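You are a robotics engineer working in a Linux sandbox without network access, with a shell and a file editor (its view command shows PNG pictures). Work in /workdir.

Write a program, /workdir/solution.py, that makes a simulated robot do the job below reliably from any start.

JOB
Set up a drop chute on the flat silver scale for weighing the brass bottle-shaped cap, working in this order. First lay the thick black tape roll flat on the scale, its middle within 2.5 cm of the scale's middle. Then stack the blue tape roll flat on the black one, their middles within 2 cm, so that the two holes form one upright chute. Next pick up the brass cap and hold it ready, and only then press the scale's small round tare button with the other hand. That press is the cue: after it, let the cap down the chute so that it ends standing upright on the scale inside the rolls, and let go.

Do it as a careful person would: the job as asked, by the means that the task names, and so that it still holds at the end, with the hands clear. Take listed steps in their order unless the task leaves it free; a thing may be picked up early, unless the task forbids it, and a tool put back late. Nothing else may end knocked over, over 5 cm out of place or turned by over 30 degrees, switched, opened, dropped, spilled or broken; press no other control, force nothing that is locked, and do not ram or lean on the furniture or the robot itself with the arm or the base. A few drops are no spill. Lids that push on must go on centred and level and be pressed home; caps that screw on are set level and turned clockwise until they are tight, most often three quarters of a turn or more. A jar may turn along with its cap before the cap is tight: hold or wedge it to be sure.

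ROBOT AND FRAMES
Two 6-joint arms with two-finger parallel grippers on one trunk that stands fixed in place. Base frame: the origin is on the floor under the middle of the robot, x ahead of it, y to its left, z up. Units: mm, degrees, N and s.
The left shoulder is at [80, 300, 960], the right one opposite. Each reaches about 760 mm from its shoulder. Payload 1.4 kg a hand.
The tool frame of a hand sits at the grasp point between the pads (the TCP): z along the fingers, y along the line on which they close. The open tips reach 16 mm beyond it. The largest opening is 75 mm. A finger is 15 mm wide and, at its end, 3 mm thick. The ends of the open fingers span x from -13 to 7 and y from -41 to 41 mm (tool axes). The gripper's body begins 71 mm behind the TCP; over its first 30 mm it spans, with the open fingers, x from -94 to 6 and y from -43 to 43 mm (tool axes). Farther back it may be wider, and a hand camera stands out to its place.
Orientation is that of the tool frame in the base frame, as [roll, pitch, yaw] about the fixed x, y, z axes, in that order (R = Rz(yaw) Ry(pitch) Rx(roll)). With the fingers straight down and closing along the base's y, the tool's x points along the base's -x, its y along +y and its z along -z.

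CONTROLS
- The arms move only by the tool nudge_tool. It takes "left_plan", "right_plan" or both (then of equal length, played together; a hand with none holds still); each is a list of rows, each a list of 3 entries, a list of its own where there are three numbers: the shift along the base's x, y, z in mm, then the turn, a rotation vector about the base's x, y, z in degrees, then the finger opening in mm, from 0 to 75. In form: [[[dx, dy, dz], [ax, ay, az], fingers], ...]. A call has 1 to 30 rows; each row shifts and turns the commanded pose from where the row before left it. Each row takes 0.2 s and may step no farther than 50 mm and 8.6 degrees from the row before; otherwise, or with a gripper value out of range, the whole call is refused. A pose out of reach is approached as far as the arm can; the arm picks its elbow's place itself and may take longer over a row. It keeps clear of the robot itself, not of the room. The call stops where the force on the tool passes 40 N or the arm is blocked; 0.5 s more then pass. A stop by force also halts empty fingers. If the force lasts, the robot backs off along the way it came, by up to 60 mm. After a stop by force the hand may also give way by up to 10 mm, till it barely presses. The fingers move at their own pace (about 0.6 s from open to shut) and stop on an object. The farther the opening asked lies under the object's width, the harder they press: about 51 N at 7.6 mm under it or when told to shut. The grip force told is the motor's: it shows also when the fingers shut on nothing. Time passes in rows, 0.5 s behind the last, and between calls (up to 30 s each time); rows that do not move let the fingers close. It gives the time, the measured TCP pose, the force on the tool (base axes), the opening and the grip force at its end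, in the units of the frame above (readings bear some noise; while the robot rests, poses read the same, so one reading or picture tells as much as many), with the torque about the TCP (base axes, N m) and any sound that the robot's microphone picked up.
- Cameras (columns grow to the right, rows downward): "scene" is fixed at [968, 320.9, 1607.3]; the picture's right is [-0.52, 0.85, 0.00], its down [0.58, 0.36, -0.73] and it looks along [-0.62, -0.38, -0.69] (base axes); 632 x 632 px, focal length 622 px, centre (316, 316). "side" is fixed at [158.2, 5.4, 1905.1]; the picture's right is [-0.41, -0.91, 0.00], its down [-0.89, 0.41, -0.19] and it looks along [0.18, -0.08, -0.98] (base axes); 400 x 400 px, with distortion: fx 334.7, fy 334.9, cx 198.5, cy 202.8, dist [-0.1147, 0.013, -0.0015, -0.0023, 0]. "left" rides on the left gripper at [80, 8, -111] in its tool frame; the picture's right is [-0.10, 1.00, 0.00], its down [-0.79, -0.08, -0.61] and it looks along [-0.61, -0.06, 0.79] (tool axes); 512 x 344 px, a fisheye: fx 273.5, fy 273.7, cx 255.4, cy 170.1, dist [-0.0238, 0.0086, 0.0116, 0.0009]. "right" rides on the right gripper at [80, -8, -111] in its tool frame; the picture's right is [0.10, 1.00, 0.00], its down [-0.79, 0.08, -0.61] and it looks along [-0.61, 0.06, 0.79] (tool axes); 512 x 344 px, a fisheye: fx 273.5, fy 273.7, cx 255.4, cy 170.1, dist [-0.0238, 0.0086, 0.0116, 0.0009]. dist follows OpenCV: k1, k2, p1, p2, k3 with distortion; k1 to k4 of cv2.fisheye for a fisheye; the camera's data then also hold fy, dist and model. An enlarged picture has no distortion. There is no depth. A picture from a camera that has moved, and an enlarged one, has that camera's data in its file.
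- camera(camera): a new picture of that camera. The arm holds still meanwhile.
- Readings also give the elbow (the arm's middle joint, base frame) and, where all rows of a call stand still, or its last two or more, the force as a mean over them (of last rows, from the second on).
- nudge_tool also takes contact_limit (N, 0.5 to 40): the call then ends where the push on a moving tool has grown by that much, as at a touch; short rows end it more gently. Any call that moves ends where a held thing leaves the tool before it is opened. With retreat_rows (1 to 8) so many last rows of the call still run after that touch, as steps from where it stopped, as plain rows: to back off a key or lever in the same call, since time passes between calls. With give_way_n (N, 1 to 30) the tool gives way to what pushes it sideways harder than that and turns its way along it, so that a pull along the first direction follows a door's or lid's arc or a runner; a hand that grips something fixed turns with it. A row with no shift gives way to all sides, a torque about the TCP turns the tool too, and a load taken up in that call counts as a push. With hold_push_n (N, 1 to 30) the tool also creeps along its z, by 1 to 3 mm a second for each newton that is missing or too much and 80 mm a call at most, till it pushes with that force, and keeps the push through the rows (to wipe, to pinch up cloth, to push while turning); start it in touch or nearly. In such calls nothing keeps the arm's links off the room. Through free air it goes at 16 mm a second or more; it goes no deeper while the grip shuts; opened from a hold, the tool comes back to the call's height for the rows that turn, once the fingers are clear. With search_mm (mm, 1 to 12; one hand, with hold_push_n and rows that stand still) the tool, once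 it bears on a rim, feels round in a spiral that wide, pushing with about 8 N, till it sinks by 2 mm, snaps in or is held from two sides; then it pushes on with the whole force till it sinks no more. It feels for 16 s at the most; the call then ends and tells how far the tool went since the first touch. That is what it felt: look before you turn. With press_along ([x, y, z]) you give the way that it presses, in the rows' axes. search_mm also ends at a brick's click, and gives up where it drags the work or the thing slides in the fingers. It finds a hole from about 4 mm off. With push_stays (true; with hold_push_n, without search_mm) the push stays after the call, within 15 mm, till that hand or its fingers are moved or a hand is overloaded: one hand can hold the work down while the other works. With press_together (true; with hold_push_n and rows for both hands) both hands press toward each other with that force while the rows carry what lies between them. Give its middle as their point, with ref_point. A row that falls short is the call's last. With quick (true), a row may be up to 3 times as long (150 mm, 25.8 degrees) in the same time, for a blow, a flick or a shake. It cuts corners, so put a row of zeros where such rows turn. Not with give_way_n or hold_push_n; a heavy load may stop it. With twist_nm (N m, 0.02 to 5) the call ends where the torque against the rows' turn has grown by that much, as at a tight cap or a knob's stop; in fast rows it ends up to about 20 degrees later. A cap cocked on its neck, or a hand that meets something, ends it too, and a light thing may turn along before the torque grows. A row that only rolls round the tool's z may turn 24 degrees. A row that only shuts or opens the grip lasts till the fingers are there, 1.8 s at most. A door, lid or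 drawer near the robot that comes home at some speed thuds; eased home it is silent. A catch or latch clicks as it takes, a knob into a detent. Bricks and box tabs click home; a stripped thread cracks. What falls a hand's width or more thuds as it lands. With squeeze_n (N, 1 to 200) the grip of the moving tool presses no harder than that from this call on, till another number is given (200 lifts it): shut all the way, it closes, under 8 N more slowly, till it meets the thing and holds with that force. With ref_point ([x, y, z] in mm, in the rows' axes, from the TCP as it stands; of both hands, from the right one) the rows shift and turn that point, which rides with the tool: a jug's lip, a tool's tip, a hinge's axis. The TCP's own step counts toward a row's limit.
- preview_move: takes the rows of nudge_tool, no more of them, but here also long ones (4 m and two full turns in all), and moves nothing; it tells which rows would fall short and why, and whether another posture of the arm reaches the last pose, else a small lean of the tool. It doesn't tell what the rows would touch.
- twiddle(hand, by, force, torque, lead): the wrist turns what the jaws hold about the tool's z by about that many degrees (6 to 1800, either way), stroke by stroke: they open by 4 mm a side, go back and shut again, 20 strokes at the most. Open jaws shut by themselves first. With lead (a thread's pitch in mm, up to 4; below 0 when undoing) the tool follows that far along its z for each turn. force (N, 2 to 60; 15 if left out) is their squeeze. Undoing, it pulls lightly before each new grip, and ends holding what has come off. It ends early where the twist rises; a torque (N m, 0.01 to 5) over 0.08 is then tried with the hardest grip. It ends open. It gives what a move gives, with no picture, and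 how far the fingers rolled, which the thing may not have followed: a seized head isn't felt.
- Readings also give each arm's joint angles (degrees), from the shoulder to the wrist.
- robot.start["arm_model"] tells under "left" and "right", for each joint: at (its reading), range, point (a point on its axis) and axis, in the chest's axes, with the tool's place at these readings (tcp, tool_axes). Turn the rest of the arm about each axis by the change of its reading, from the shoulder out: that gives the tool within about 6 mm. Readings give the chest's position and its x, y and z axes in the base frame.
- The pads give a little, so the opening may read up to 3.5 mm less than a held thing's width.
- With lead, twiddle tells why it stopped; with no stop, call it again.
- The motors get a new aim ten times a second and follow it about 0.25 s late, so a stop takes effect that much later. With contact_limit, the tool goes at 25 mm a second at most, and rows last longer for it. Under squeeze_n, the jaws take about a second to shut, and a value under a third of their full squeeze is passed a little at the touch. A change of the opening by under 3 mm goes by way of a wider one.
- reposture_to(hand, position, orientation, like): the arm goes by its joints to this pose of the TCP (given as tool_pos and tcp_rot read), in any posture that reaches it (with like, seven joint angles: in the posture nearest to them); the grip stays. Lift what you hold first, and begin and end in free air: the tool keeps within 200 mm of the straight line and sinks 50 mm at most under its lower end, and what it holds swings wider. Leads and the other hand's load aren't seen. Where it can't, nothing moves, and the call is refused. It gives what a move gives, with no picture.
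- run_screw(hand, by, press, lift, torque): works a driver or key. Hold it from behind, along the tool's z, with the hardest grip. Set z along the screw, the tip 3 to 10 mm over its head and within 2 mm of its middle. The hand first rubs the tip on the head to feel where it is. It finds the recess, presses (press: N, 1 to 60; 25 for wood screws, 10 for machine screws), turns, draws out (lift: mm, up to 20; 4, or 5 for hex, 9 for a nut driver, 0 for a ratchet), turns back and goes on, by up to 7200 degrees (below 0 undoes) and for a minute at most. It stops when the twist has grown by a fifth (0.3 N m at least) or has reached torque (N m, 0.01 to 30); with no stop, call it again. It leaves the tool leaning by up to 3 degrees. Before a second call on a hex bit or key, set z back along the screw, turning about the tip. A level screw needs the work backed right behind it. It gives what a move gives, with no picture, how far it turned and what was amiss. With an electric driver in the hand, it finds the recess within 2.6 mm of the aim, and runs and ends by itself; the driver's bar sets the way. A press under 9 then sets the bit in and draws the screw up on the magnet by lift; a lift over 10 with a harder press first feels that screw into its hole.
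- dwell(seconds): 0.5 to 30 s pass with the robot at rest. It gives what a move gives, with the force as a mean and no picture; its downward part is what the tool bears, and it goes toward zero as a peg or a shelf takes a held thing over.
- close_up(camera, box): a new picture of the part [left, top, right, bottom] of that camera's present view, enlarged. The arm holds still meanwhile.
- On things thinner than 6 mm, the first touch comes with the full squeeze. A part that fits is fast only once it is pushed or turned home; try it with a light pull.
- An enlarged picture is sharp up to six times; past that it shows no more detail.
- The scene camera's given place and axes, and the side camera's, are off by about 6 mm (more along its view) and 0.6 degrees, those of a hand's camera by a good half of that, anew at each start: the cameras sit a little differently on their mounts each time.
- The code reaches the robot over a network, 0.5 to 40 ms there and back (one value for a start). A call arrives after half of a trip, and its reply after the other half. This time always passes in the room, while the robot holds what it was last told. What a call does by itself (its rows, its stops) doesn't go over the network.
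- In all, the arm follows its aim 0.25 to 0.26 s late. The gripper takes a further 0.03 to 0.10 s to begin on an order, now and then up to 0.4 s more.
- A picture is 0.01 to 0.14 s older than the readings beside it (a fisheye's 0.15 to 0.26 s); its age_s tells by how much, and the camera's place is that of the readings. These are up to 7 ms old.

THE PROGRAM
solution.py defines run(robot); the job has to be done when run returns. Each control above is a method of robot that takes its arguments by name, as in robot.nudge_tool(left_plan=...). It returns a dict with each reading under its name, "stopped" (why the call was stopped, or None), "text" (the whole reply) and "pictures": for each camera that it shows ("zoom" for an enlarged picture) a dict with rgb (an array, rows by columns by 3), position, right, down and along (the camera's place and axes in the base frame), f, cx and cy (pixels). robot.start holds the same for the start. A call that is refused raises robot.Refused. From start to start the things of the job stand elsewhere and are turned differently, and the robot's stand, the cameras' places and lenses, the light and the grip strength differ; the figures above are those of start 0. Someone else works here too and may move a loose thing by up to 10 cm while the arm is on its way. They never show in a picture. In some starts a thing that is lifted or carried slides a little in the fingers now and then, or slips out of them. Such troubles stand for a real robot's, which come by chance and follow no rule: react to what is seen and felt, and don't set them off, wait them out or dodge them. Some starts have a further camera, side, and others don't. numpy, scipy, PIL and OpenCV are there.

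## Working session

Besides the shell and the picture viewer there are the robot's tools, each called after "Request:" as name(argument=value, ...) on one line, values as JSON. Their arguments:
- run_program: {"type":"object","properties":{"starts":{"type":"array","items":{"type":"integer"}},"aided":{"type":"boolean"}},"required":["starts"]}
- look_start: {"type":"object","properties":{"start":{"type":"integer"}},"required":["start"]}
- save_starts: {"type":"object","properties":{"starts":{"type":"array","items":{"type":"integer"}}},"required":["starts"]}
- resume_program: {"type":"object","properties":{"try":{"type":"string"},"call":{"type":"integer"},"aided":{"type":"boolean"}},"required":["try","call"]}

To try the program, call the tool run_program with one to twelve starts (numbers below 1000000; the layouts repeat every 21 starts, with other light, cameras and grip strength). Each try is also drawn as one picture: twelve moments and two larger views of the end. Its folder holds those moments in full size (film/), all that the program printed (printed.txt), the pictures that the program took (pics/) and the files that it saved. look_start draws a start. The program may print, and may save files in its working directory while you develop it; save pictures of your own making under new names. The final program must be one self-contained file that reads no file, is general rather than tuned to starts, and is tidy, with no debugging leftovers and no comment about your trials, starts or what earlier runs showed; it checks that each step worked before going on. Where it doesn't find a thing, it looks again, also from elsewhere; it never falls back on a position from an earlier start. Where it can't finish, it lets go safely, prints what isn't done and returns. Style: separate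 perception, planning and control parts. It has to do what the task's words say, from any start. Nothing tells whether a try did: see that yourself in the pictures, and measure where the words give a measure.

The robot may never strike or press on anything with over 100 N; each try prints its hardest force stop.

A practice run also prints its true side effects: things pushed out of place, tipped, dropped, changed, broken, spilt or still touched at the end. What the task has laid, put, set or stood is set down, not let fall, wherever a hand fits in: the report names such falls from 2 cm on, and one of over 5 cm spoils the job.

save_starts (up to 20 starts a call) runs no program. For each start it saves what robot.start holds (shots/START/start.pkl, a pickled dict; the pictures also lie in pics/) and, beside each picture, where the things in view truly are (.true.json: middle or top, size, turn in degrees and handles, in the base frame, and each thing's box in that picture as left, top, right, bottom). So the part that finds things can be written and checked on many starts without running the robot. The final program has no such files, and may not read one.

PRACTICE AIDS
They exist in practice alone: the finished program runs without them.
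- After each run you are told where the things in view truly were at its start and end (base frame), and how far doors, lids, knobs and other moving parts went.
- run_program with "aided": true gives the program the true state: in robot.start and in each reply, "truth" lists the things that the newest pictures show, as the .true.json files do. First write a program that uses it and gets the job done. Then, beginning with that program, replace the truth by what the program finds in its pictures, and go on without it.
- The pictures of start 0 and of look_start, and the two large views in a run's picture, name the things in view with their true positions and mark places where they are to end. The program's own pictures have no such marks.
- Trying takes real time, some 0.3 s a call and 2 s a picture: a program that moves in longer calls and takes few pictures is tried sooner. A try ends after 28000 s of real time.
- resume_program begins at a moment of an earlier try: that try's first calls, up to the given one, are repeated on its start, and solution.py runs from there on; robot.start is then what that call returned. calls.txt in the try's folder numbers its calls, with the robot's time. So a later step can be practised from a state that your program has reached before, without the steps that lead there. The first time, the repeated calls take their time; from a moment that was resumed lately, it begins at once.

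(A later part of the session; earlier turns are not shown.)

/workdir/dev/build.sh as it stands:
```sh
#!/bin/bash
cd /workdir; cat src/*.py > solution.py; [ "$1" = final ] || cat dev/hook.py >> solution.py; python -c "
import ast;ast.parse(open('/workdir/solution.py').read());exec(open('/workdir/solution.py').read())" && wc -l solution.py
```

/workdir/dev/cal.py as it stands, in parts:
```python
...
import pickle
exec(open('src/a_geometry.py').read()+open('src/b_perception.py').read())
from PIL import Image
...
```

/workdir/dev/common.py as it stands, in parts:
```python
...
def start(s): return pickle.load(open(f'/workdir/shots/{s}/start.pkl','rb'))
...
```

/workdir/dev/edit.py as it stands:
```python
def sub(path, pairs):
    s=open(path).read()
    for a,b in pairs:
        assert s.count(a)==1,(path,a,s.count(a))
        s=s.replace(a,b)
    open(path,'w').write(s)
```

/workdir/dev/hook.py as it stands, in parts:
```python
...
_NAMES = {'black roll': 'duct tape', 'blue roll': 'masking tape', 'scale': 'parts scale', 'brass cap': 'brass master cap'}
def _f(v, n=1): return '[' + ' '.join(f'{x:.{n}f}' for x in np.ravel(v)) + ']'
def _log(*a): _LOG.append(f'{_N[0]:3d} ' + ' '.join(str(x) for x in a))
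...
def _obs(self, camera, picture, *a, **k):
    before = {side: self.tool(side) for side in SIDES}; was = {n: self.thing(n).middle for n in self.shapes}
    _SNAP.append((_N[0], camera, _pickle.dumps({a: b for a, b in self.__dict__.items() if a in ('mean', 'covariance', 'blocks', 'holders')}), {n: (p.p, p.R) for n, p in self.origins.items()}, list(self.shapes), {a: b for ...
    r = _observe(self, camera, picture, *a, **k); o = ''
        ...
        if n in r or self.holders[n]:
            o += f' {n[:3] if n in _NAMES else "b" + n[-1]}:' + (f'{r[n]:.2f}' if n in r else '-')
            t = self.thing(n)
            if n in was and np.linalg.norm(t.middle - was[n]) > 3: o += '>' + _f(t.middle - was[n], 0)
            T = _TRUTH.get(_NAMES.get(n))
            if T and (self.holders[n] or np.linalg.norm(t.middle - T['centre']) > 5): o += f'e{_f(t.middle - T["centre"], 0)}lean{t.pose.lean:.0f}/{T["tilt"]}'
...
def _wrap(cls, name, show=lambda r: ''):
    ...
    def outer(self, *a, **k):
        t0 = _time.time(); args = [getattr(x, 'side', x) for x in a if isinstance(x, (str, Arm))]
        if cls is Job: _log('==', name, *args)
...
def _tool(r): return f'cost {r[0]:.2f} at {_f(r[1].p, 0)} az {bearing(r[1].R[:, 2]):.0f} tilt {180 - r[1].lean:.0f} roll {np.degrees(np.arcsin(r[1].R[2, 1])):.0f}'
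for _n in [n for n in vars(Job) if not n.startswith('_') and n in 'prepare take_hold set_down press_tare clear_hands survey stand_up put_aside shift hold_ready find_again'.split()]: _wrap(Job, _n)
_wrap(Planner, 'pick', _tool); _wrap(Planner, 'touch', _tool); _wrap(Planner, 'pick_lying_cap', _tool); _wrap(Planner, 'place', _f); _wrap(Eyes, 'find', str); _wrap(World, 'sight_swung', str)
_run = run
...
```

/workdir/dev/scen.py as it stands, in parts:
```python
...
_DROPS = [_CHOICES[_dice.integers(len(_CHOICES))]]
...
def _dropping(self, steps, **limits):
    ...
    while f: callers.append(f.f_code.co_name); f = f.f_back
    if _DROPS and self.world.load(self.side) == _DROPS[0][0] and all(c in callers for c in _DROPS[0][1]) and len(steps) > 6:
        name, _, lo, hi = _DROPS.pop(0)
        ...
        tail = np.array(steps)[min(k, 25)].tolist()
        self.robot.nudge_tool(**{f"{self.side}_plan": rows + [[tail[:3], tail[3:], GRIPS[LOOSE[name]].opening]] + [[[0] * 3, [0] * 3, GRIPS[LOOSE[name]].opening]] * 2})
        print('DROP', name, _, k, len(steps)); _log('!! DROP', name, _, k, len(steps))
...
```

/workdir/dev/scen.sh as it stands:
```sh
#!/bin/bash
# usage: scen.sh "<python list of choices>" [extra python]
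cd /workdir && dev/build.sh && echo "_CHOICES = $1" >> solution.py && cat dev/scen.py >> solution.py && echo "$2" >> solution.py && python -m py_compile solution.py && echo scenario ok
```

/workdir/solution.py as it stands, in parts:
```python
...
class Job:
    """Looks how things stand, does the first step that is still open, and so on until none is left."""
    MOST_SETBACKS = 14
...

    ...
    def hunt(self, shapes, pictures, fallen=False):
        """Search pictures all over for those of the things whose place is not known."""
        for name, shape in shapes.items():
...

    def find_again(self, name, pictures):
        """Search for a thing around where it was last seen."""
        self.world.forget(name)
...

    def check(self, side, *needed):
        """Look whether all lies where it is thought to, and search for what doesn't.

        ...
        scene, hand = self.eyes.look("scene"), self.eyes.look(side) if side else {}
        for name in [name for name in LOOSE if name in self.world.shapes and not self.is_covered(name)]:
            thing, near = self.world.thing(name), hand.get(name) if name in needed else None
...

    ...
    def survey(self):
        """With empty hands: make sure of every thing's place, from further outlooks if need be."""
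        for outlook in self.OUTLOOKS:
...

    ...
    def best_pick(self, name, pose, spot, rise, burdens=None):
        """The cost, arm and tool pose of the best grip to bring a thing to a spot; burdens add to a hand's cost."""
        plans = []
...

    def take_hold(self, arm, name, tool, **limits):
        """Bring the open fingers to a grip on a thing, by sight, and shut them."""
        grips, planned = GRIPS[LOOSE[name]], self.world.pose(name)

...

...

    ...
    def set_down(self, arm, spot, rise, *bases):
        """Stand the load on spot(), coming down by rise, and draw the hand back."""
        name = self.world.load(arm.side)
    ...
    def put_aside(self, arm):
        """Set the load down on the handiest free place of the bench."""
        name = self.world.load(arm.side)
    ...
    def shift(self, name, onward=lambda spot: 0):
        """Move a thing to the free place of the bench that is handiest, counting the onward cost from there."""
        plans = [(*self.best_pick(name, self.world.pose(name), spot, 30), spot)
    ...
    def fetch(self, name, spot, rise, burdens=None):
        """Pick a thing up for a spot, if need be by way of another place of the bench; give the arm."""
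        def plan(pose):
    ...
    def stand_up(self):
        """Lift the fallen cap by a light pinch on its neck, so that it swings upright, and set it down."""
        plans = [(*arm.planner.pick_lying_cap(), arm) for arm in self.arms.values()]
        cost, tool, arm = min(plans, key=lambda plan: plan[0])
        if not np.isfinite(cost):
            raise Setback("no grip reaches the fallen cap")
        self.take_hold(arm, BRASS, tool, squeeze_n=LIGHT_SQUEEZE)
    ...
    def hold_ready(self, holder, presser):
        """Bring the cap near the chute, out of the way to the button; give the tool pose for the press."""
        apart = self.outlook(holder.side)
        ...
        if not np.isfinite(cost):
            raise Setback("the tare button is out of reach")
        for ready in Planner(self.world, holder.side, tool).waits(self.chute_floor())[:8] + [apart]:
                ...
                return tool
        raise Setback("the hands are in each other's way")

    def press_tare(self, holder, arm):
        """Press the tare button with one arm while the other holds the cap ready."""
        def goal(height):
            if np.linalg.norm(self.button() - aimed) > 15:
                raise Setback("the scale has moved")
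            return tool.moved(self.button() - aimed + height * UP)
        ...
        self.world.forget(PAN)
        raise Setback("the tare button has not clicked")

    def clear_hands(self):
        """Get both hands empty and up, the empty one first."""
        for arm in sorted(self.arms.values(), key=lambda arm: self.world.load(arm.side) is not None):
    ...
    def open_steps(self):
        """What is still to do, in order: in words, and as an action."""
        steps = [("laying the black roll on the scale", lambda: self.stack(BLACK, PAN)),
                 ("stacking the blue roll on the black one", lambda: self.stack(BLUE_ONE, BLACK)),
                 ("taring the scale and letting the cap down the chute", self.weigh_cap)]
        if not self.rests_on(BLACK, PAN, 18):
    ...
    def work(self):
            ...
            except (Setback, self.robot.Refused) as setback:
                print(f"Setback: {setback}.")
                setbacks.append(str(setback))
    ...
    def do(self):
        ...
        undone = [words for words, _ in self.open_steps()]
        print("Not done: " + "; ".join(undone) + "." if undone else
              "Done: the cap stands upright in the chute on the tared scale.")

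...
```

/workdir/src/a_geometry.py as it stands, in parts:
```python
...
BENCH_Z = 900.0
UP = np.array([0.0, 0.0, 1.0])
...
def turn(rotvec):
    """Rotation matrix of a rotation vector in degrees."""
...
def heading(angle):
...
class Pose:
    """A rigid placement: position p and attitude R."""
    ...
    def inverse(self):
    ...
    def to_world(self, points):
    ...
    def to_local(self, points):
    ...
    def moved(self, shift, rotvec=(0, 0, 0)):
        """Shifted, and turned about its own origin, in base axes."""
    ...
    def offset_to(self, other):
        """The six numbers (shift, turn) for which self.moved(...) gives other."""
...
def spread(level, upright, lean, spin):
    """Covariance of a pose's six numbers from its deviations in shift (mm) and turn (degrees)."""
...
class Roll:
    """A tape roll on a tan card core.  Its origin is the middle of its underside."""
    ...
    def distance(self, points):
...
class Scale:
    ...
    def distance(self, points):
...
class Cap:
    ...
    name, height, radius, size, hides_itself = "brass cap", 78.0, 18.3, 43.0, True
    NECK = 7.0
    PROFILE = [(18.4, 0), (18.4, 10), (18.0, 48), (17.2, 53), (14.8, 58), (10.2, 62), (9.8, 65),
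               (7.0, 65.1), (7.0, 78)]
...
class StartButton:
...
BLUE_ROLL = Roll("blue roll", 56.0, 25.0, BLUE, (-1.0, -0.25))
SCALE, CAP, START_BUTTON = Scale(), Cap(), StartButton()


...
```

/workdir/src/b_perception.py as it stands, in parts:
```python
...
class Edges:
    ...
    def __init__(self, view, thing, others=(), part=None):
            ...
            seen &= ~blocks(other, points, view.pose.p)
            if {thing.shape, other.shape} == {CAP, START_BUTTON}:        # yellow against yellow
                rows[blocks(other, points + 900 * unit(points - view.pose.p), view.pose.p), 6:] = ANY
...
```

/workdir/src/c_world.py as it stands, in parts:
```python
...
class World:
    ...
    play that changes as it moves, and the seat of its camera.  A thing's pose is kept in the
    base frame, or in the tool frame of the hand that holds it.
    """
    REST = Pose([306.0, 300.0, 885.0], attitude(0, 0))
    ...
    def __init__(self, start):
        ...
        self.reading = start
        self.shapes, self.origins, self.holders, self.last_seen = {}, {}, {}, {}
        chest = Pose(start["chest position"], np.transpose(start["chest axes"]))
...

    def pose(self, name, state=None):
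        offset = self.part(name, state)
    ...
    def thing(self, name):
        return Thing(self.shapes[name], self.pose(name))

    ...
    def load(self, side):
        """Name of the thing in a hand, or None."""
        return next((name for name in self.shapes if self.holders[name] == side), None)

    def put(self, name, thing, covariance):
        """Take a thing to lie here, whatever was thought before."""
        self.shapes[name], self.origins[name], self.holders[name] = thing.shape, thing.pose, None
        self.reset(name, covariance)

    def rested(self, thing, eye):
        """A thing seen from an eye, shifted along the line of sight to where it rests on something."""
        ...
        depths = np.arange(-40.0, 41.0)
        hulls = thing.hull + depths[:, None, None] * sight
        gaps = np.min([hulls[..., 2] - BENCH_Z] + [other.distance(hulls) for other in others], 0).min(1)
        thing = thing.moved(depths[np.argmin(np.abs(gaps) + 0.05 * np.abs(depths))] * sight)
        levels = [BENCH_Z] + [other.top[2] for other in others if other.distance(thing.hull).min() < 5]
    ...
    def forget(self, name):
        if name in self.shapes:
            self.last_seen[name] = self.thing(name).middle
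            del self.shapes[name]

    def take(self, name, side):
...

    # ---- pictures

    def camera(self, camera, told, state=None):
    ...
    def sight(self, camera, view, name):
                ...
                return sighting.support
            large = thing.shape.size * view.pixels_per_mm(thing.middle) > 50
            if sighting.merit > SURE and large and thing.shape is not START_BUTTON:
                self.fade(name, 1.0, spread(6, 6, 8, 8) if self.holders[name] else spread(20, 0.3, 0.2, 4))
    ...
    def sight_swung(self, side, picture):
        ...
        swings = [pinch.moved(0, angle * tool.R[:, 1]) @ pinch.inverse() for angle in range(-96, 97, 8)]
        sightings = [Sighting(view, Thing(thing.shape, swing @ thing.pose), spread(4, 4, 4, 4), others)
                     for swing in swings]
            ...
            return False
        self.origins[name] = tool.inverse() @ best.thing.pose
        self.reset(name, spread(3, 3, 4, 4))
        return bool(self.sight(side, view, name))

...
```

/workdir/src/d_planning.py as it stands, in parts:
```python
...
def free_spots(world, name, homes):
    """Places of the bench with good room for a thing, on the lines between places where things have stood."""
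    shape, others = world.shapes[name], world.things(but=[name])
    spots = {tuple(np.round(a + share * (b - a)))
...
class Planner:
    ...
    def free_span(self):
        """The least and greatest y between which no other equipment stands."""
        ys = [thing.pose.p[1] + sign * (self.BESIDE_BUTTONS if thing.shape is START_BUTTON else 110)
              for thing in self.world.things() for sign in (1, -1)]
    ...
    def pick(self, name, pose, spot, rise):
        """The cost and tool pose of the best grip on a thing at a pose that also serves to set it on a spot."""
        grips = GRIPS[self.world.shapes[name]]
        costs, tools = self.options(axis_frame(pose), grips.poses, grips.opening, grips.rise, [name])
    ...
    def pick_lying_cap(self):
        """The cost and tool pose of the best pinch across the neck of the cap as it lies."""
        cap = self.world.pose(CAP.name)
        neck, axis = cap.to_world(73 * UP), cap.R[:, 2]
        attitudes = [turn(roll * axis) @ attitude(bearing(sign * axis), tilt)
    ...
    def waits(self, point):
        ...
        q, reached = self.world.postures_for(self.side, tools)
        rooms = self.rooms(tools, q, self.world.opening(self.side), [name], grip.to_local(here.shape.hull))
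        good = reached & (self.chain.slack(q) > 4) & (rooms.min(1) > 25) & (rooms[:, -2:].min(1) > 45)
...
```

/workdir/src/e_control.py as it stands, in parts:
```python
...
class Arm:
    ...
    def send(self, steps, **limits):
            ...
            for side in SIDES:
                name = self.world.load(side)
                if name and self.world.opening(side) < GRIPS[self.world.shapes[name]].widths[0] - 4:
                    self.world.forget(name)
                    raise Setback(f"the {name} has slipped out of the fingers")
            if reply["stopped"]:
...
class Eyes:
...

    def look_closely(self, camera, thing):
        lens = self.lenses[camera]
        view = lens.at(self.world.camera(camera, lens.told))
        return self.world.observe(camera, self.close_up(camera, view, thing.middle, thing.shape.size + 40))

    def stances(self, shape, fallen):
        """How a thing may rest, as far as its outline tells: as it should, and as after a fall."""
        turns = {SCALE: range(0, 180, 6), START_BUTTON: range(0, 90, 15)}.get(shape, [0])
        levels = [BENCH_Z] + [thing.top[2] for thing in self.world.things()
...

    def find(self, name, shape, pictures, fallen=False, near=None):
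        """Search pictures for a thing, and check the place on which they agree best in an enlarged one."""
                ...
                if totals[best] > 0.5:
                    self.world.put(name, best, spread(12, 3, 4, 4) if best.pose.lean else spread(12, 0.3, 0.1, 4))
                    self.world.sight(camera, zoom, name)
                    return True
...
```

```bash
cd /workdir && python - <<'E'
import sys,re; sys.path.insert(0,'dev')
from edit import sub
sub('src/a_geometry.py', [
('''SCALE, CAP, START_BUTTON = Scale(), Cap(), StartButton()
''','''SCALE, CAP = Scale(), Cap()
LOOSE = (BLUE_ROLL, BLACK_ROLL, CAP, SCALE)
FIXTURES = (StartButton(), StartButton())
''')])
sub('src/b_perception.py', [
('''if {thing.shape, other.shape} == {CAP, START_BUTTON}:        # yellow against yellow''',
 '''if {type(thing.shape), type(other.shape)} == {Cap, StartButton}:        # yellow against yellow''')])
p='src/c_world.py'; s=open(p).read()
s=s.replace('self.shapes, self.origins, self.holders, self.last_seen = {}, {}, {}, {}','self.origins, self.holders, self.last_seen = {}, {}, {}')
s=s.replace('self.shapes[name], self.origins[name], self.holders[name] = thing.shape, thing.pose, None\n        self.reset(name, covariance)','self.origins[thing.shape], self.holders[thing.shape] = thing.pose, None\n        self.reset(thing.shape, covariance)')
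s=s.replace('def put(self, name, thing, covariance)','def put(self, thing, covariance)')
s=s.replace('Thing(self.shapes[name], self.pose(name))','Thing(name, self.pose(name))')
s=s.replace('''        if name in self.shapes:
            self.last_seen[name] = self.thing(name).middle
            del self.shapes[name]
''','''        if self.knows(name):
            self.last_seen[name] = self.thing(name).middle
            del self.origins[name]
''')
s=s.replace('''    def pose(self, name, state=None):''','''    def knows(self, name):
        return name in self.origins

    def pose(self, name, state=None):''')
s=s.replace('self.shapes','self.origins').replace('thing.shape is not START_BUTTON','name in LOOSE').replace('"""Name of the thing in a hand, or None."""','"""The shape that a hand holds, or None."""')
s=s.replace('thing.shape.size * view','name.size * view').replace('Thing(thing.shape, swing @','Thing(name, swing @')
s=s.replace('''        self.origins[name] = tool.inverse() @ best.thing.pose
        self.reset(name, spread(3, 3, 4, 4))
''','''        self.regrip(best.thing)
''')
s=s.replace('''    # ---- pictures
''','''    def regrip(self, thing):
        """A held thing has shifted between the pads to this pose."""
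        self.origins[thing.shape] = self.tool(self.holders[thing.shape]).inverse() @ thing.pose
        self.reset(thing.shape, spread(3, 3, 4, 4))

    # ---- pictures
''')
s=re.sub(r'\bname\b','shape',s)
s=s.replace('''    base frame, or in the tool frame of the hand that holds it.
''','''    base frame, or in the tool frame of the hand that holds it.  Things are known by their shapes.
''')
open(p,'w').write(s)

p='src/d_planning.py'; s=open(p).read()
s=s.replace('shape, others = world.shapes[name], world.things(but=[name])','others = world.things(but=[name])')
s=s.replace('self.world.shapes[name]','name').replace('CAP.name','CAP').replace('thing.shape is START_BUTTON','thing.shape in FIXTURES').replace('here.shape.hull','name.hull')
s=re.sub(r'\bname\b','shape',s)
open(p,'w').write(s)

p='src/e_control.py'; s=open(p).read()
s=s.replace('''                name = self.world.load(side)
                if name and self.world.opening(side) < GRIPS[self.world.shapes[name]].widths[0] - 4:
                    self.world.forget(name)
                    raise Setback(f"the {name} has slipped out of the fingers")''','''                load = self.world.load(side)
                if load and self.world.opening(side) < GRIPS[load].widths[0] - 4:
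                    self.world.forget(load)
                    raise Setback(f"the {load.name} has slipped out of the fingers")''')
s=s.replace('turns = {SCALE: range(0, 180, 6), START_BUTTON: range(0, 90, 15)}.get(shape, [0])','turns = {Scale: range(0, 180, 6), StartButton: range(0, 90, 15)}.get(type(shape), [0])')
s=s.replace('def find(self, name, shape, pictures','def find(self, shape, pictures').replace('self.world.put(name, best,','self.world.put(best,').replace('self.world.sight(camera, zoom, name)','self.world.sight(camera, zoom, shape)')
s=s.replace('''    def look_closely(self, camera, thing):
        lens = self.lenses[camera]
        view = lens.at(self.world.camera(camera, lens.told))
        return self.world.observe(camera, self.close_up(camera, view, thing.middle, thing.shape.size + 40))
''','''    def close_ups(self, thing):
        """An enlarged picture of a thing's place from each fixed camera."""
        return {camera: self.close_up(camera, lens.at(self.world.camera(camera, lens.told)),
                                      thing.middle, thing.shape.size + 40) for camera, lens in self.lenses.items()}

    def sees_closely(self, shape):
        pictures = self.close_ups(self.world.thing(shape))
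        return any([self.world.observe(camera, picture).get(shape) for camera, picture in pictures.items()])
''')
s+='''
    def find_cap_in(self, roll, pictures):
        """Too little shows of a cap inside a roll for a search: try each way in which it can rest there."""
        views = {camera: self.world.view(camera, picture)
                 for camera, picture in {**pictures, **self.close_ups(roll)}.items()}
        caps = [Thing(CAP, Pose(roll.pose.p + way * heading(angle) + CAP.radius * np.sin(np.radians(lean)) * UP,
                                turn(lean * heading(angle + 90))))
                for lean, way, step in [(0, 0, 360), (0, 13, 60), (44, -22, 20), (56, -24, 20)]
                for angle in np.arange(0.0, 360, step)]
        ratings = {cap: agreement(views.values(), cap, self.world.things()) for cap in caps}
        best = max(caps, key=ratings.get)
        if ratings[best] > 0.2:
            self.world.put(best, spread(5, 2, 6, 6) if best.pose.lean else spread(6, 0.3, 0.1, 0.1))
            for camera, view in views.items():
                self.world.sight(camera, view, CAP)
'''
open(p,'w').write(s)
E
cat > src/f_job.py <<'E'
# =============================================================================
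# The job
# =============================================================================

class Workcell:
    """The robot at its bench: keeps track of the things, and picks them up and sets them down."""
    # Where a hand looks from, and waits: x, y (mirrored for the right hand), z, azimuth and tilt.
    OUTLOOKS = [(290, 360, 1085, -12, 30), (330, 170, 1090, -25, 25), (330, 340, 1100, 20, 35),
                (470, 250, 1100, -15, 42), (230, 330, 1080, -40, 12)]

    def __init__(self, robot):
        self.robot, self.world = robot, World(robot.start)
        self.eyes = Eyes(robot, self.world)
        self.arms = {side: Arm(robot, self.world, side) for side in SIDES}
        self.homes = []

    # ---- knowing how things stand

    def lost(self):
        return [shape for shape in LOOSE if not self.world.knows(shape)]

    def rests_on(self, shape, base, tolerance):
        if not (self.world.knows(shape) and self.world.knows(base)) or self.world.holders[shape]:
            return False
        pose, top = self.world.pose(shape), self.world.thing(base).top
        return pose.lean < 5 and abs(pose.p[2] - top[2]) < 6 and np.linalg.norm((pose.p - top)[:2]) < tolerance

    def is_covered(self, shape):
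        return shape is BLACK_ROLL and self.rests_on(BLUE_ROLL, shape, 45)

    def hunt(self, shapes, pictures, fallen=False):
        """Search pictures all over for those of the things whose place is not known."""
        for shape in shapes:
            if not self.world.knows(shape):
                self.eyes.find(shape, pictures, fallen)

    def find_again(self, shape, pictures):
        """Search for a thing around where it was last seen."""
        self.world.forget(shape)
        self.eyes.find(shape, pictures, True, self.world.last_seen[shape])
        if not self.world.knows(shape) and shape is CAP and self.world.knows(BLACK_ROLL):
            self.eyes.find_cap_in(self.world.thing(BLACK_ROLL), pictures)
        return self.world.knows(shape)

    def check(self, side, *needed):
        """Look whether all lies where it is thought to, and search for what doesn't."""
        scene, hand = self.eyes.look("scene"), self.eyes.look(side) if side else {}
        for shape in [shape for shape in LOOSE if self.world.knows(shape) and not self.is_covered(shape)]:
            thing, supports = self.world.thing(shape), (scene.get(shape), hand.get(shape))
            missed_at_hand = hand.get(shape) == 0 and shape in needed
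            if self.world.holders[shape]:
                if hand.get(shape) == 0 and self.world.holders[shape] == side:
                    self.world.sight_swung(side, self.eyes.picture(side))
            elif missed_at_hand or (0 in supports and not any(supports)):
                seen = self.eyes.sees_closely(shape)
                if missed_at_hand or not seen:
                    found = self.find_again(shape, self.eyes.pictures(*filter(None, [side])))
                    if not found and (seen or shape not in needed):
                        self.world.put(thing, spread(3, 0.5, 0.3, 1))
        for shape in needed:
            if not self.world.knows(shape):
                raise Setback(f"the {shape.name} is not to be seen")

    def first_look(self):
        """Find the things, raise the hands, and learn the arms' errors from a look with each."""
        pictures = self.robot.start["pictures"]
        self.hunt(FIXTURES + LOOSE, {camera: pictures[camera] for camera in self.eyes.fixed})
        for camera in self.eyes.fixed:
            self.world.observe(camera, pictures[camera])
        for side in SIDES:
            self.world.sight_fingers(side, pictures[side])
        for side, arm in self.arms.items():
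            arm.rise(BENCH_Z + 125)
            self.park(arm)
            picture = self.eyes.picture(side)
            self.world.sight_fingers(side, picture)
            self.world.observe(side, picture)
        if not all(map(self.world.knows, FIXTURES)):
            self.hunt(FIXTURES, self.eyes.pictures(*SIDES))

    def survey(self):
        """With empty hands: make sure of every thing's place, from further outlooks if need be."""
        for outlook in self.OUTLOOKS:
            for arm in self.arms.values():
                self.park(arm, outlook)
            with contextlib.suppress(Setback):
                self.check(None, *LOOSE)
            if self.lost():
                pictures = self.eyes.pictures(*SIDES)
                for shape in self.lost():
                    if shape in self.world.last_seen:
                        self.find_again(shape, pictures)
                self.hunt(LOOSE, pictures)
                self.hunt(LOOSE, pictures, fallen=True)
            if not self.lost():
                break
        for arm in self.arms.values():
            self.park(arm)
        self.homes = self.homes or [np.r_[thing.pose.p[:2], BENCH_Z] for thing in self.world.things(but=FIXTURES)]

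    # ---- picking up

    def outlook(self, side, outlook=OUTLOOKS[0]):
        x, y, z, azimuth, tilt = outlook
        return Pose([x, SIDES[side] * y, z], attitude(SIDES[side] * azimuth, tilt))

    def park(self, arm, outlook=OUTLOOKS[0]):
        goal = self.outlook(arm.side, outlook)
        if np.linalg.norm(arm.tool.p - goal.p) > 30:
            arm.travel(goal)

    def best_pick(self, shape, pose, spot, rise, burdens=None):
        """The cost, arm and tool pose of the best grip to bring a thing to a spot; burdens add to a hand's cost."""
        plans = []
        for side, arm in self.arms.items():
            cost, tool = arm.planner.pick(shape, pose, spot, rise)
            plans.append((cost + (burdens[side] if burdens else 0), arm, tool))
        return min(plans, key=lambda plan: plan[0])

    def take_hold(self, arm, shape, tool, squeeze=FULL_SQUEEZE):
        """Bring the open fingers to a grip on a thing, by sight, and shut them."""
        grips, planned = GRIPS[shape], self.world.thing(shape)

        def goal(height):
            thing = self.world.thing(shape)
            shift = thing.pose.to_world(seat) - planned.pose.to_world(seat)
            if max(np.linalg.norm(shift), np.linalg.norm(thing.pose.p - planned.pose.p)) > 15:
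                raise Setback(f"the {shape.name} has moved")
            if not arm.planner.is_free(tool.moved(shift), grips.opening, [shape]):
                raise Setback(f"something is in the way to the {shape.name}")
            return tool.moved(shift + height * UP)

        seat = planned.pose.to_local(tool.p) * (UP if shape is CAP else 1)
        arm.set_fingers(grips.opening)
        arm.travel(goal(grips.rise + 10))
        for _ in range(3):
            self.check(arm.side, shape)
            arm.descend(goal(grips.rise - 20), 3.0)
            self.check(arm.side, shape)
            arm.descend(goal(0), 2.0)
            self.eyes.look(arm.side)
            arm.descend(goal(0), 2.0)
            if np.linalg.norm(arm.tool.p - goal(0).p) < 3.5:
                break
            arm.rise(goal(grips.rise).p[2])
        else:
            raise Setback(f"the fingers do not come to rest at the {shape.name}")
        arm.set_fingers(0, squeeze_n=squeeze)
        if not grips.widths[0] < self.world.opening(arm.side) < grips.widths[1]:
            arm.set_fingers(grips.opening)
            raise Setback(f"the fingers have missed the {shape.name}")
        self.world.take(shape, arm.side)

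    def pick_up(self, arm, shape, tool):
        self.take_hold(arm, shape, tool)
        arm.rise(arm.tool.p[2] + 35)
        self.check(arm.side)

    def fetch(self, shape, spot, rise, burdens=None):
        """Pick a thing up for a spot, if need be by way of another place of the bench; give the arm."""
        def plan(pose):
            return self.best_pick(shape, pose, spot, rise, burdens)

        cost, arm, tool = plan(self.world.pose(shape))
        if not np.isfinite(cost):
            self.shift(shape, lambda via: plan(Pose(via))[0])
            cost, arm, tool = plan(self.world.pose(shape))
        if not np.isfinite(cost):
            raise Setback(f"no grip reaches the {shape.name}")
        self.pick_up(arm, shape, tool)
        return arm

    # ---- setting down

    def set_down(self, arm, spot, rise, *bases, most_lean=18):
        """Stand the load on spot(), coming down by rise, and draw the hand back."""
        shape = self.world.load(arm.side)

        def above(height):
            return Pose(spot() + height * UP) @ arm.planner.grip(azimuth, lean)

        for _ in range(4):
            cost, azimuth, lean = arm.planner.place(spot(), rise, most_lean)
            if not np.isfinite(cost):
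                raise Setback(f"there is no room to set the {shape.name} down as it is held")
            aimed = above(rise + 6)
            arm.travel(aimed)
            self.check(arm.side, *bases)
            change = aimed.offset_to(above(rise + 6))
            if (np.linalg.norm(change[:3]) < 15 and np.linalg.norm(change[3:]) < 6
                    and arm.planner.is_free(above(0), GRIPS[shape].opening, [shape])):
                break
        else:
            raise Setback(f"the {shape.name} or its place keeps moving")
        arm.descend(above(rise), 4.0)
        arm.descend(above(12), 3.0)
        self.eyes.look(arm.side)
        arm.descend(above(5), 3.0)
        arm.move(above(-1), 8)
        if not self.touch_down(arm, spot()[2]):
            raise Setback(f"the {shape.name} has not come to rest")
        self.let_go(arm, spot()[2])
        self.check(arm.side, shape)
        self.park(arm)

    def touch_down(self, arm, level):
        """Feel downward until the load rests on a level; tell whether it does."""
        shape = self.world.load(arm.side)
        return any(arm.push_down(self.world.pose(shape).p, 1.2) < 0.4
                   and self.world.thing(shape).hull[:, 2].min() < level + 5 for _ in range(8))

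    def let_go(self, arm, level):
        """Open the fingers on a load that rests on a level, and lift them clear."""
        shape = self.world.load(arm.side)
        self.world.put(Thing(shape, Pose([*self.world.pose(shape).p[:2], level])), spread(4, 0.3, 0.1, 0.1))
        arm.set_fingers(GRIPS[shape].opening)
        arm.rise(arm.tool.p[2] + 50)

    def put_aside(self, arm):
        """Set the load down on the handiest free place of the bench."""
        shape = self.world.load(arm.side)
        spot = min(free_spots(self.world, shape, self.homes), default=None, key=lambda spot: (
            arm.planner.place(spot, 30, 48)[0] + np.linalg.norm(spot - self.world.pose(shape).p) / 400))
        if spot is None:
            raise Setback(f"there is no free place for the {shape.name}")
        self.set_down(arm, lambda: spot, 30, most_lean=48)

    def leave_load(self, arm):
        """The last resort: lower the load as it is held onto whatever is below, and let go."""
        shape = self.world.load(arm.side)
        arm.descend(arm.tool.moved(-self.world.height_above_ground(shape) * UP), 4.0)
        level = self.world.thing(shape).hull[:, 2].min()
        self.touch_down(arm, level)
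        self.let_go(arm, level)
        self.world.forget(shape)

    def clear_hands(self):
        """Get both hands empty and up, the empty one first."""
        for arm in sorted(self.arms.values(), key=lambda arm: self.world.load(arm.side) is not None):
            if self.world.load(arm.side):
                arm.rise(arm.tool.p[2] + 20)
                self.check(arm.side)
                self.put_aside(arm)
            else:
                arm.rise(BENCH_Z + 140)
                self.park(arm)
                arm.set_fingers(max(arm.opening, 40))

    # ---- putting right

    def shift(self, shape, onward=lambda spot: 0):
        """Move a thing to the free place of the bench that is handiest, counting the onward cost from there."""
        plans = [(*self.best_pick(shape, self.world.pose(shape), spot, 30), spot)
                 for spot in free_spots(self.world, shape, self.homes)]
        plans = [(cost + onward(spot), arm, tool, spot) for cost, arm, tool, spot in plans if np.isfinite(cost)]
        cost, arm, tool, spot = min(plans, key=lambda plan: plan[0], default=(np.inf, None, None, None))
        if not np.isfinite(cost):
            raise Setback(f"no grip reaches the {shape.name}")
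        self.pick_up(arm, shape, tool)
        self.set_down(arm, lambda: spot, 30)

    def stand_cap_up(self):
        """Lift the fallen cap by a light pinch on its neck, so that it swings upright, and set it down.

        Where a roll bars the way to it, that is moved first.
        """
        plans = [(*arm.planner.pick_lying_cap(), arm) for arm in self.arms.values()]
        cost, tool, arm = min(plans, key=lambda plan: plan[0])
        if not np.isfinite(cost):
            for roll in (BLUE_ROLL, BLACK_ROLL):
                if np.linalg.norm((self.world.pose(roll).p - self.world.thing(CAP).top)[:2]) < 170:
                    self.shift(roll)
                    return
            raise Setback("no grip reaches the fallen cap")
        self.take_hold(arm, CAP, tool, LIGHT_SQUEEZE)
        arm.rise(arm.tool.p[2] + 85)
        self.world.regrip(Thing(CAP, Pose(arm.tool.to_world(Hand.PINCH) - CAP.NECK_MIDDLE)))
        arm.travel(arm.planner.dangle())
        arm.set_fingers(0, squeeze_n=FULL_SQUEEZE)
        self.world.regrip(Thing(CAP, Pose(arm.tool.to_world(Hand.PINCH) - CAP.NECK_MIDDLE)))
        self.world.sight_swung(arm.side, self.eyes.picture(arm.side))
        self.put_aside(arm)


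class Job(Workcell):
    """Looks how things stand, does the first step that is still open, and so on until none is left."""
    MOST_ROUNDS, MOST_REPEATS = 30, 4
    OVER_CHUTE = BLACK_ROLL.height + BLUE_ROLL.height + 16

    def __init__(self, robot):
        super().__init__(robot)
        self.weighed = False

    def chute_floor(self):
        middle = (self.world.pose(BLACK_ROLL).p + self.world.pose(BLUE_ROLL).p) / 2
        return np.r_[middle[:2], self.world.thing(SCALE).top[2]]

    def button(self):
        return self.world.pose(SCALE).to_world(SCALE.BUTTON)

    def cap_is_in(self):
        return (self.rests_on(CAP, SCALE, 60)
                and np.linalg.norm(self.world.pose(CAP).p - self.chute_floor()) < Roll.HOLE - 12)

    def in_the_way(self, roll, base):
        """The shape of a thing that lies on a roll or on the place where the roll is to go, or None."""
        middle, spot = self.world.thing(roll).middle, self.world.thing(base).top
        for other in self.world.things(but=[*FIXTURES, SCALE, roll, base]):
            for place in [spot, middle] if other.middle[2] > middle[2] else [spot]:
                if np.linalg.norm((other.hull - place)[:, :2], axis=1).min() < roll.radius - 2:
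                    return other.shape
        return None

    def stack(self, roll, base):
        def spot():
            return self.world.thing(base).top

        self.weighed = False
        other = self.in_the_way(roll, base)
        if self.world.pose(CAP).lean > 25:
            self.stand_cap_up()
        elif other:
            self.shift(other)
        else:
            self.set_down(self.fetch(roll, spot(), 30), spot, 30, base)

    def hold_ready(self, holder, presser):
        """Bring the cap near the chute, out of the way to the button; give the tool pose for the press."""
        apart = self.outlook(holder.side)
        cost, tool = Planner(self.world, presser.side, apart).touch(self.button(), [CAP])
        if not np.isfinite(cost):
            raise Setback("the tare button is out of reach")
        for ready in Planner(self.world, holder.side, tool).waits(self.chute_floor())[:8] + [apart]:
            if (holder.planner.route(ready)
                    and Planner(self.world, presser.side, ready).route(tool.moved(TOUCHES.rise * UP))):
                holder.travel(ready)
                return tool
        raise Setback("the hands are in each other's way")

    def press_tare(self, holder, presser):
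        """Press the tare button with one arm while the other holds the cap ready."""
        def goal(height):
            if np.linalg.norm(self.button() - aimed) > 15:
                raise Setback("the scale has moved")
            return tool.moved(self.button() - aimed + height * UP)

        presser.set_fingers(0)
        aimed, tool = self.button(), self.hold_ready(holder, presser)
        presser.travel(goal(TOUCHES.rise + 10))
        for _ in range(3):
            self.check(presser.side, SCALE)
            presser.sounds = ""
            for height in (18, 4):
                presser.descend(goal(height), 2.0)
                self.eyes.look(presser.side)
            presser.move(goal(-1.5), 8)
            presser.push_down(self.button(), 7.0)
            presser.push_down(self.button(), -7.0)
            presser.rise(goal(TOUCHES.rise).p[2])
            if "click" in presser.sounds:
                self.park(presser)
                return
        self.world.forget(SCALE)
        raise Setback("the tare button has not clicked")

    def weigh_cap(self):
        self.weighed = False
        if self.world.pose(CAP).lean > 25:
            self.stand_cap_up()
            return
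        presses = {side: self.arms[OTHER[side]].planner.touch(self.button(), [CAP])[0] for side in SIDES}
        holder = self.fetch(CAP, self.chute_floor(), self.OVER_CHUTE, presses)
        self.press_tare(holder, self.arms[OTHER[holder.side]])
        self.set_down(holder, self.chute_floor, self.OVER_CHUTE, BLUE_ROLL)
        self.weighed = True

    def open_steps(self):
        """What is still to do, in order: in words, and as an action."""
        steps = [("laying the black roll on the scale", lambda: self.stack(BLACK_ROLL, SCALE)),
                 ("stacking the blue roll on the black one", lambda: self.stack(BLUE_ROLL, BLACK_ROLL)),
                 ("taring the scale and letting the cap down the chute", self.weigh_cap)]
        if not self.rests_on(BLACK_ROLL, SCALE, 18):
            return steps
        if not self.rests_on(BLUE_ROLL, BLACK_ROLL, 13):
            return steps[1:]
        return [] if self.weighed and self.cap_is_in() else steps[2:]

    def work(self):
        """Go through the open steps.  A setback is followed by a fresh look, and if it recurs, by other choices."""
        setbacks = []
        for _ in range(self.MOST_ROUNDS):
            try:
                if setbacks:
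                    self.clear_hands()
                self.survey()
                steps = self.open_steps()
                if not steps or self.lost():
                    return
                steps[0][1]()
            except (Setback, self.robot.Refused) as setback:
                print(f"Setback: {setback}.")
                repeats = setbacks.count(str(setback))
                setbacks.append(str(setback))
                if repeats >= self.MOST_REPEATS:
                    return
                for arm in self.arms.values():
                    arm.planner.jitter = 0.15 * repeats

    def finish(self):
        """Leave nothing in the hands, and tell what is done and what isn't."""
        for arm in self.arms.values():
            with contextlib.suppress(Setback, self.robot.Refused):
                if self.world.load(arm.side):
                    self.leave_load(arm)
            with contextlib.suppress(Setback, self.robot.Refused):
                arm.rise(BENCH_Z + 140)
                self.park(arm)
        for shape in self.lost():
            print(f"The place of the {shape.name} is not known.")
        undone = [words for words, _ in self.open_steps()]
        print("Not done: " + "; ".join(undone) + "." if undone else
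              "Done: the cap stands upright in the chute on the tared scale.")


def run(robot):
    job = Job(robot)
    with contextlib.suppress(Setback, robot.Refused):
        job.first_look()
    job.work()
    job.finish()
E
python - <<'E'
import sys,re; sys.path.insert(0,'/workdir/dev')
from edit import sub
sub('/workdir/src/a_geometry.py', [('    NECK = 7.0\n','    NECK, NECK_MIDDLE = 7.0, 73.0 * UP\n')])
sub('/workdir/src/d_planning.py', [('cap.to_world(73 * UP)','cap.to_world(CAP.NECK_MIDDLE)')])
sub('/workdir/src/c_world.py', [('''    def forget(self, shape):''','''    def height_above_ground(self, shape):
        """How far a thing can sink before it meets the bench or another thing."""
        hulls = self.thing(shape).hull - np.arange(400.0)[:, None, None] * UP
        return float(np.argmax(self.gaps(hulls, self.things(but=[shape])) < 0.5))

    def forget(self, shape):'''),
('''        hulls = thing.hull + depths[:, None, None] * sight
        gaps = np.min([hulls[..., 2] - BENCH_Z] + [other.distance(hulls) for other in others], 0).min(1)
''','''        gaps = self.gaps(thing.hull + depths[:, None, None] * sight, others)
'''),
('''    def rested(self, thing, eye):''','''    @staticmethod
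    def gaps(clouds, things):
        """For each cloud of points, its distance from the bench and these things."""
        return np.min([clouds[..., 2] - BENCH_Z] + [thing.distance(clouds) for thing in things], 0).min(1)

    def rested(self, thing, eye):''')])
s=open('/workdir/dev/hook.py').read()
s=s.replace("_SNAP.append((_N[0], camera, _pickle.dumps({a: b for a, b in self.__dict__.items() if a in ('mean', 'covariance', 'blocks', 'holders')}), {n: (p.p, p.R) for n, p in self.origins.items()}, list(self.shapes), {a: b for a, b in self.reading.items() if a not in ('pictures', 'text')}, dict(_TRUTH)))",
 "_SNAP.append((_N[0], camera, (self.mean.copy(), self.covariance.copy(), {_key(k): v for k, v in self.blocks.items()}, {_key(k): v for k, v in self.holders.items()}), {_key(n): (p.p, p.R) for n, p in self.origins.items()}, {a: b for a, b in self.reading.items() if a not in ('pictures', 'text')}, dict(_TRUTH)))")
s=s.replace("def _f(v","def _key(k): return 'b%d' % FIXTURES.index(k) if k in FIXTURES else getattr(k, 'name', k)\ndef _f(v")
s=s.replace('self.shapes','self.origins').replace('{n[:3] if n in _NAMES else "b" + n[-1]}','{_key(n)[:3]}').replace('_NAMES.get(n)','_NAMES.get(n.name)')
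s=s.replace("args = [getattr(x, 'side', x) for x in a if isinstance(x, (str, Arm))]","args = [getattr(x, 'side', getattr(x, 'name', x)) for x in a if isinstance(x, (str, Arm)) or hasattr(x, 'name')]")
s=s.replace("for _n in [n for n in vars(Job) if not n.startswith('_') and n in 'prepare take_hold set_down press_tare clear_hands survey stand_up put_aside shift hold_ready find_again'.split()]: _wrap(Job, _n)","for _n in 'first_look take_hold set_down press_tare clear_hands survey stand_cap_up put_aside shift hold_ready find_again leave_load'.split(): _wrap(Job, _n)")
s=s.replace("_wrap(Eyes, 'find', str);","_wrap(Eyes, 'find', str); _wrap(Eyes, 'find_cap_in', str);")
open('/workdir/dev/hook.py','w').write(s)
s=open('/workdir/dev/scen.py').read()
s=s.replace("self.world.load(self.side) == _DROPS[0][0]","getattr(self.world.load(self.side), 'name', 0) == _DROPS[0][0]").replace("GRIPS[LOOSE[name]]","GRIPS[self.world.load(self.side)]")
open('/workdir/dev/scen.py','w').write(s)
E
cd /workdir; dev/build.sh; python -m pyflakes solution.py 2>&1 | head; grep -n "shapes\b\|START_BUTTON" src/*.py
```

```text
1931 solution.py
python3.13: No module named pyflakes
src/a_geometry.py:4:geometry (frames, shapes), perception (pictures to poses), planning (poses to
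src/c_world.py:23:    base frame, or in the tool frame of the hand that holds it.  Things are known by their shapes.
src/f_job.py:31:    def hunt(self, shapes, pictures, fallen=False):
src/f_job.py:33:        for shape in shapes:
```

```bash
cd /workdir && python - <<'E'
import sys; sys.path.insert(0,'dev')
from edit import sub
sub('src/f_job.py', [
('''        grips, planned = GRIPS[shape], self.world.thing(shape)

        def goal(height):
            thing = self.world.thing(shape)
            shift = thing.pose.to_world(seat) - planned.pose.to_world(seat)
            if max(np.linalg.norm(shift), np.linalg.norm(thing.pose.p - planned.pose.p)) > 15:
''','''        grips, planned = GRIPS[shape], self.world.pose(shape)
        seat = planned.to_local(tool.p) * UP

        def goal(height):
            pose = self.world.pose(shape)
            shift = pose.to_world(seat) - planned.to_world(seat)
            if np.linalg.norm(shift) > 15 or np.linalg.norm(pose.R[:, 2] - planned.R[:, 2]) > 0.15:
'''),
('''        seat = planned.pose.to_local(tool.p) * (UP if shape is CAP else 1)
''','')])
E
dev/scen.sh "[('brass cap', ['pick_up'], 0.7, 1.0), ('brass cap', ['hold_ready'], 0.2, 0.8), ('brass cap', ['set_down','travel'], 0.3, 1.0), ('brass cap', ['set_down','descend'], 0.1, 1.0), ('blue roll', ['set_down','travel'], 0.5, 1.0), ('black roll', ['set_down','travel'], 0.4, 0.9)]"
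```

```text
1931 solution.py
scenario ok
```

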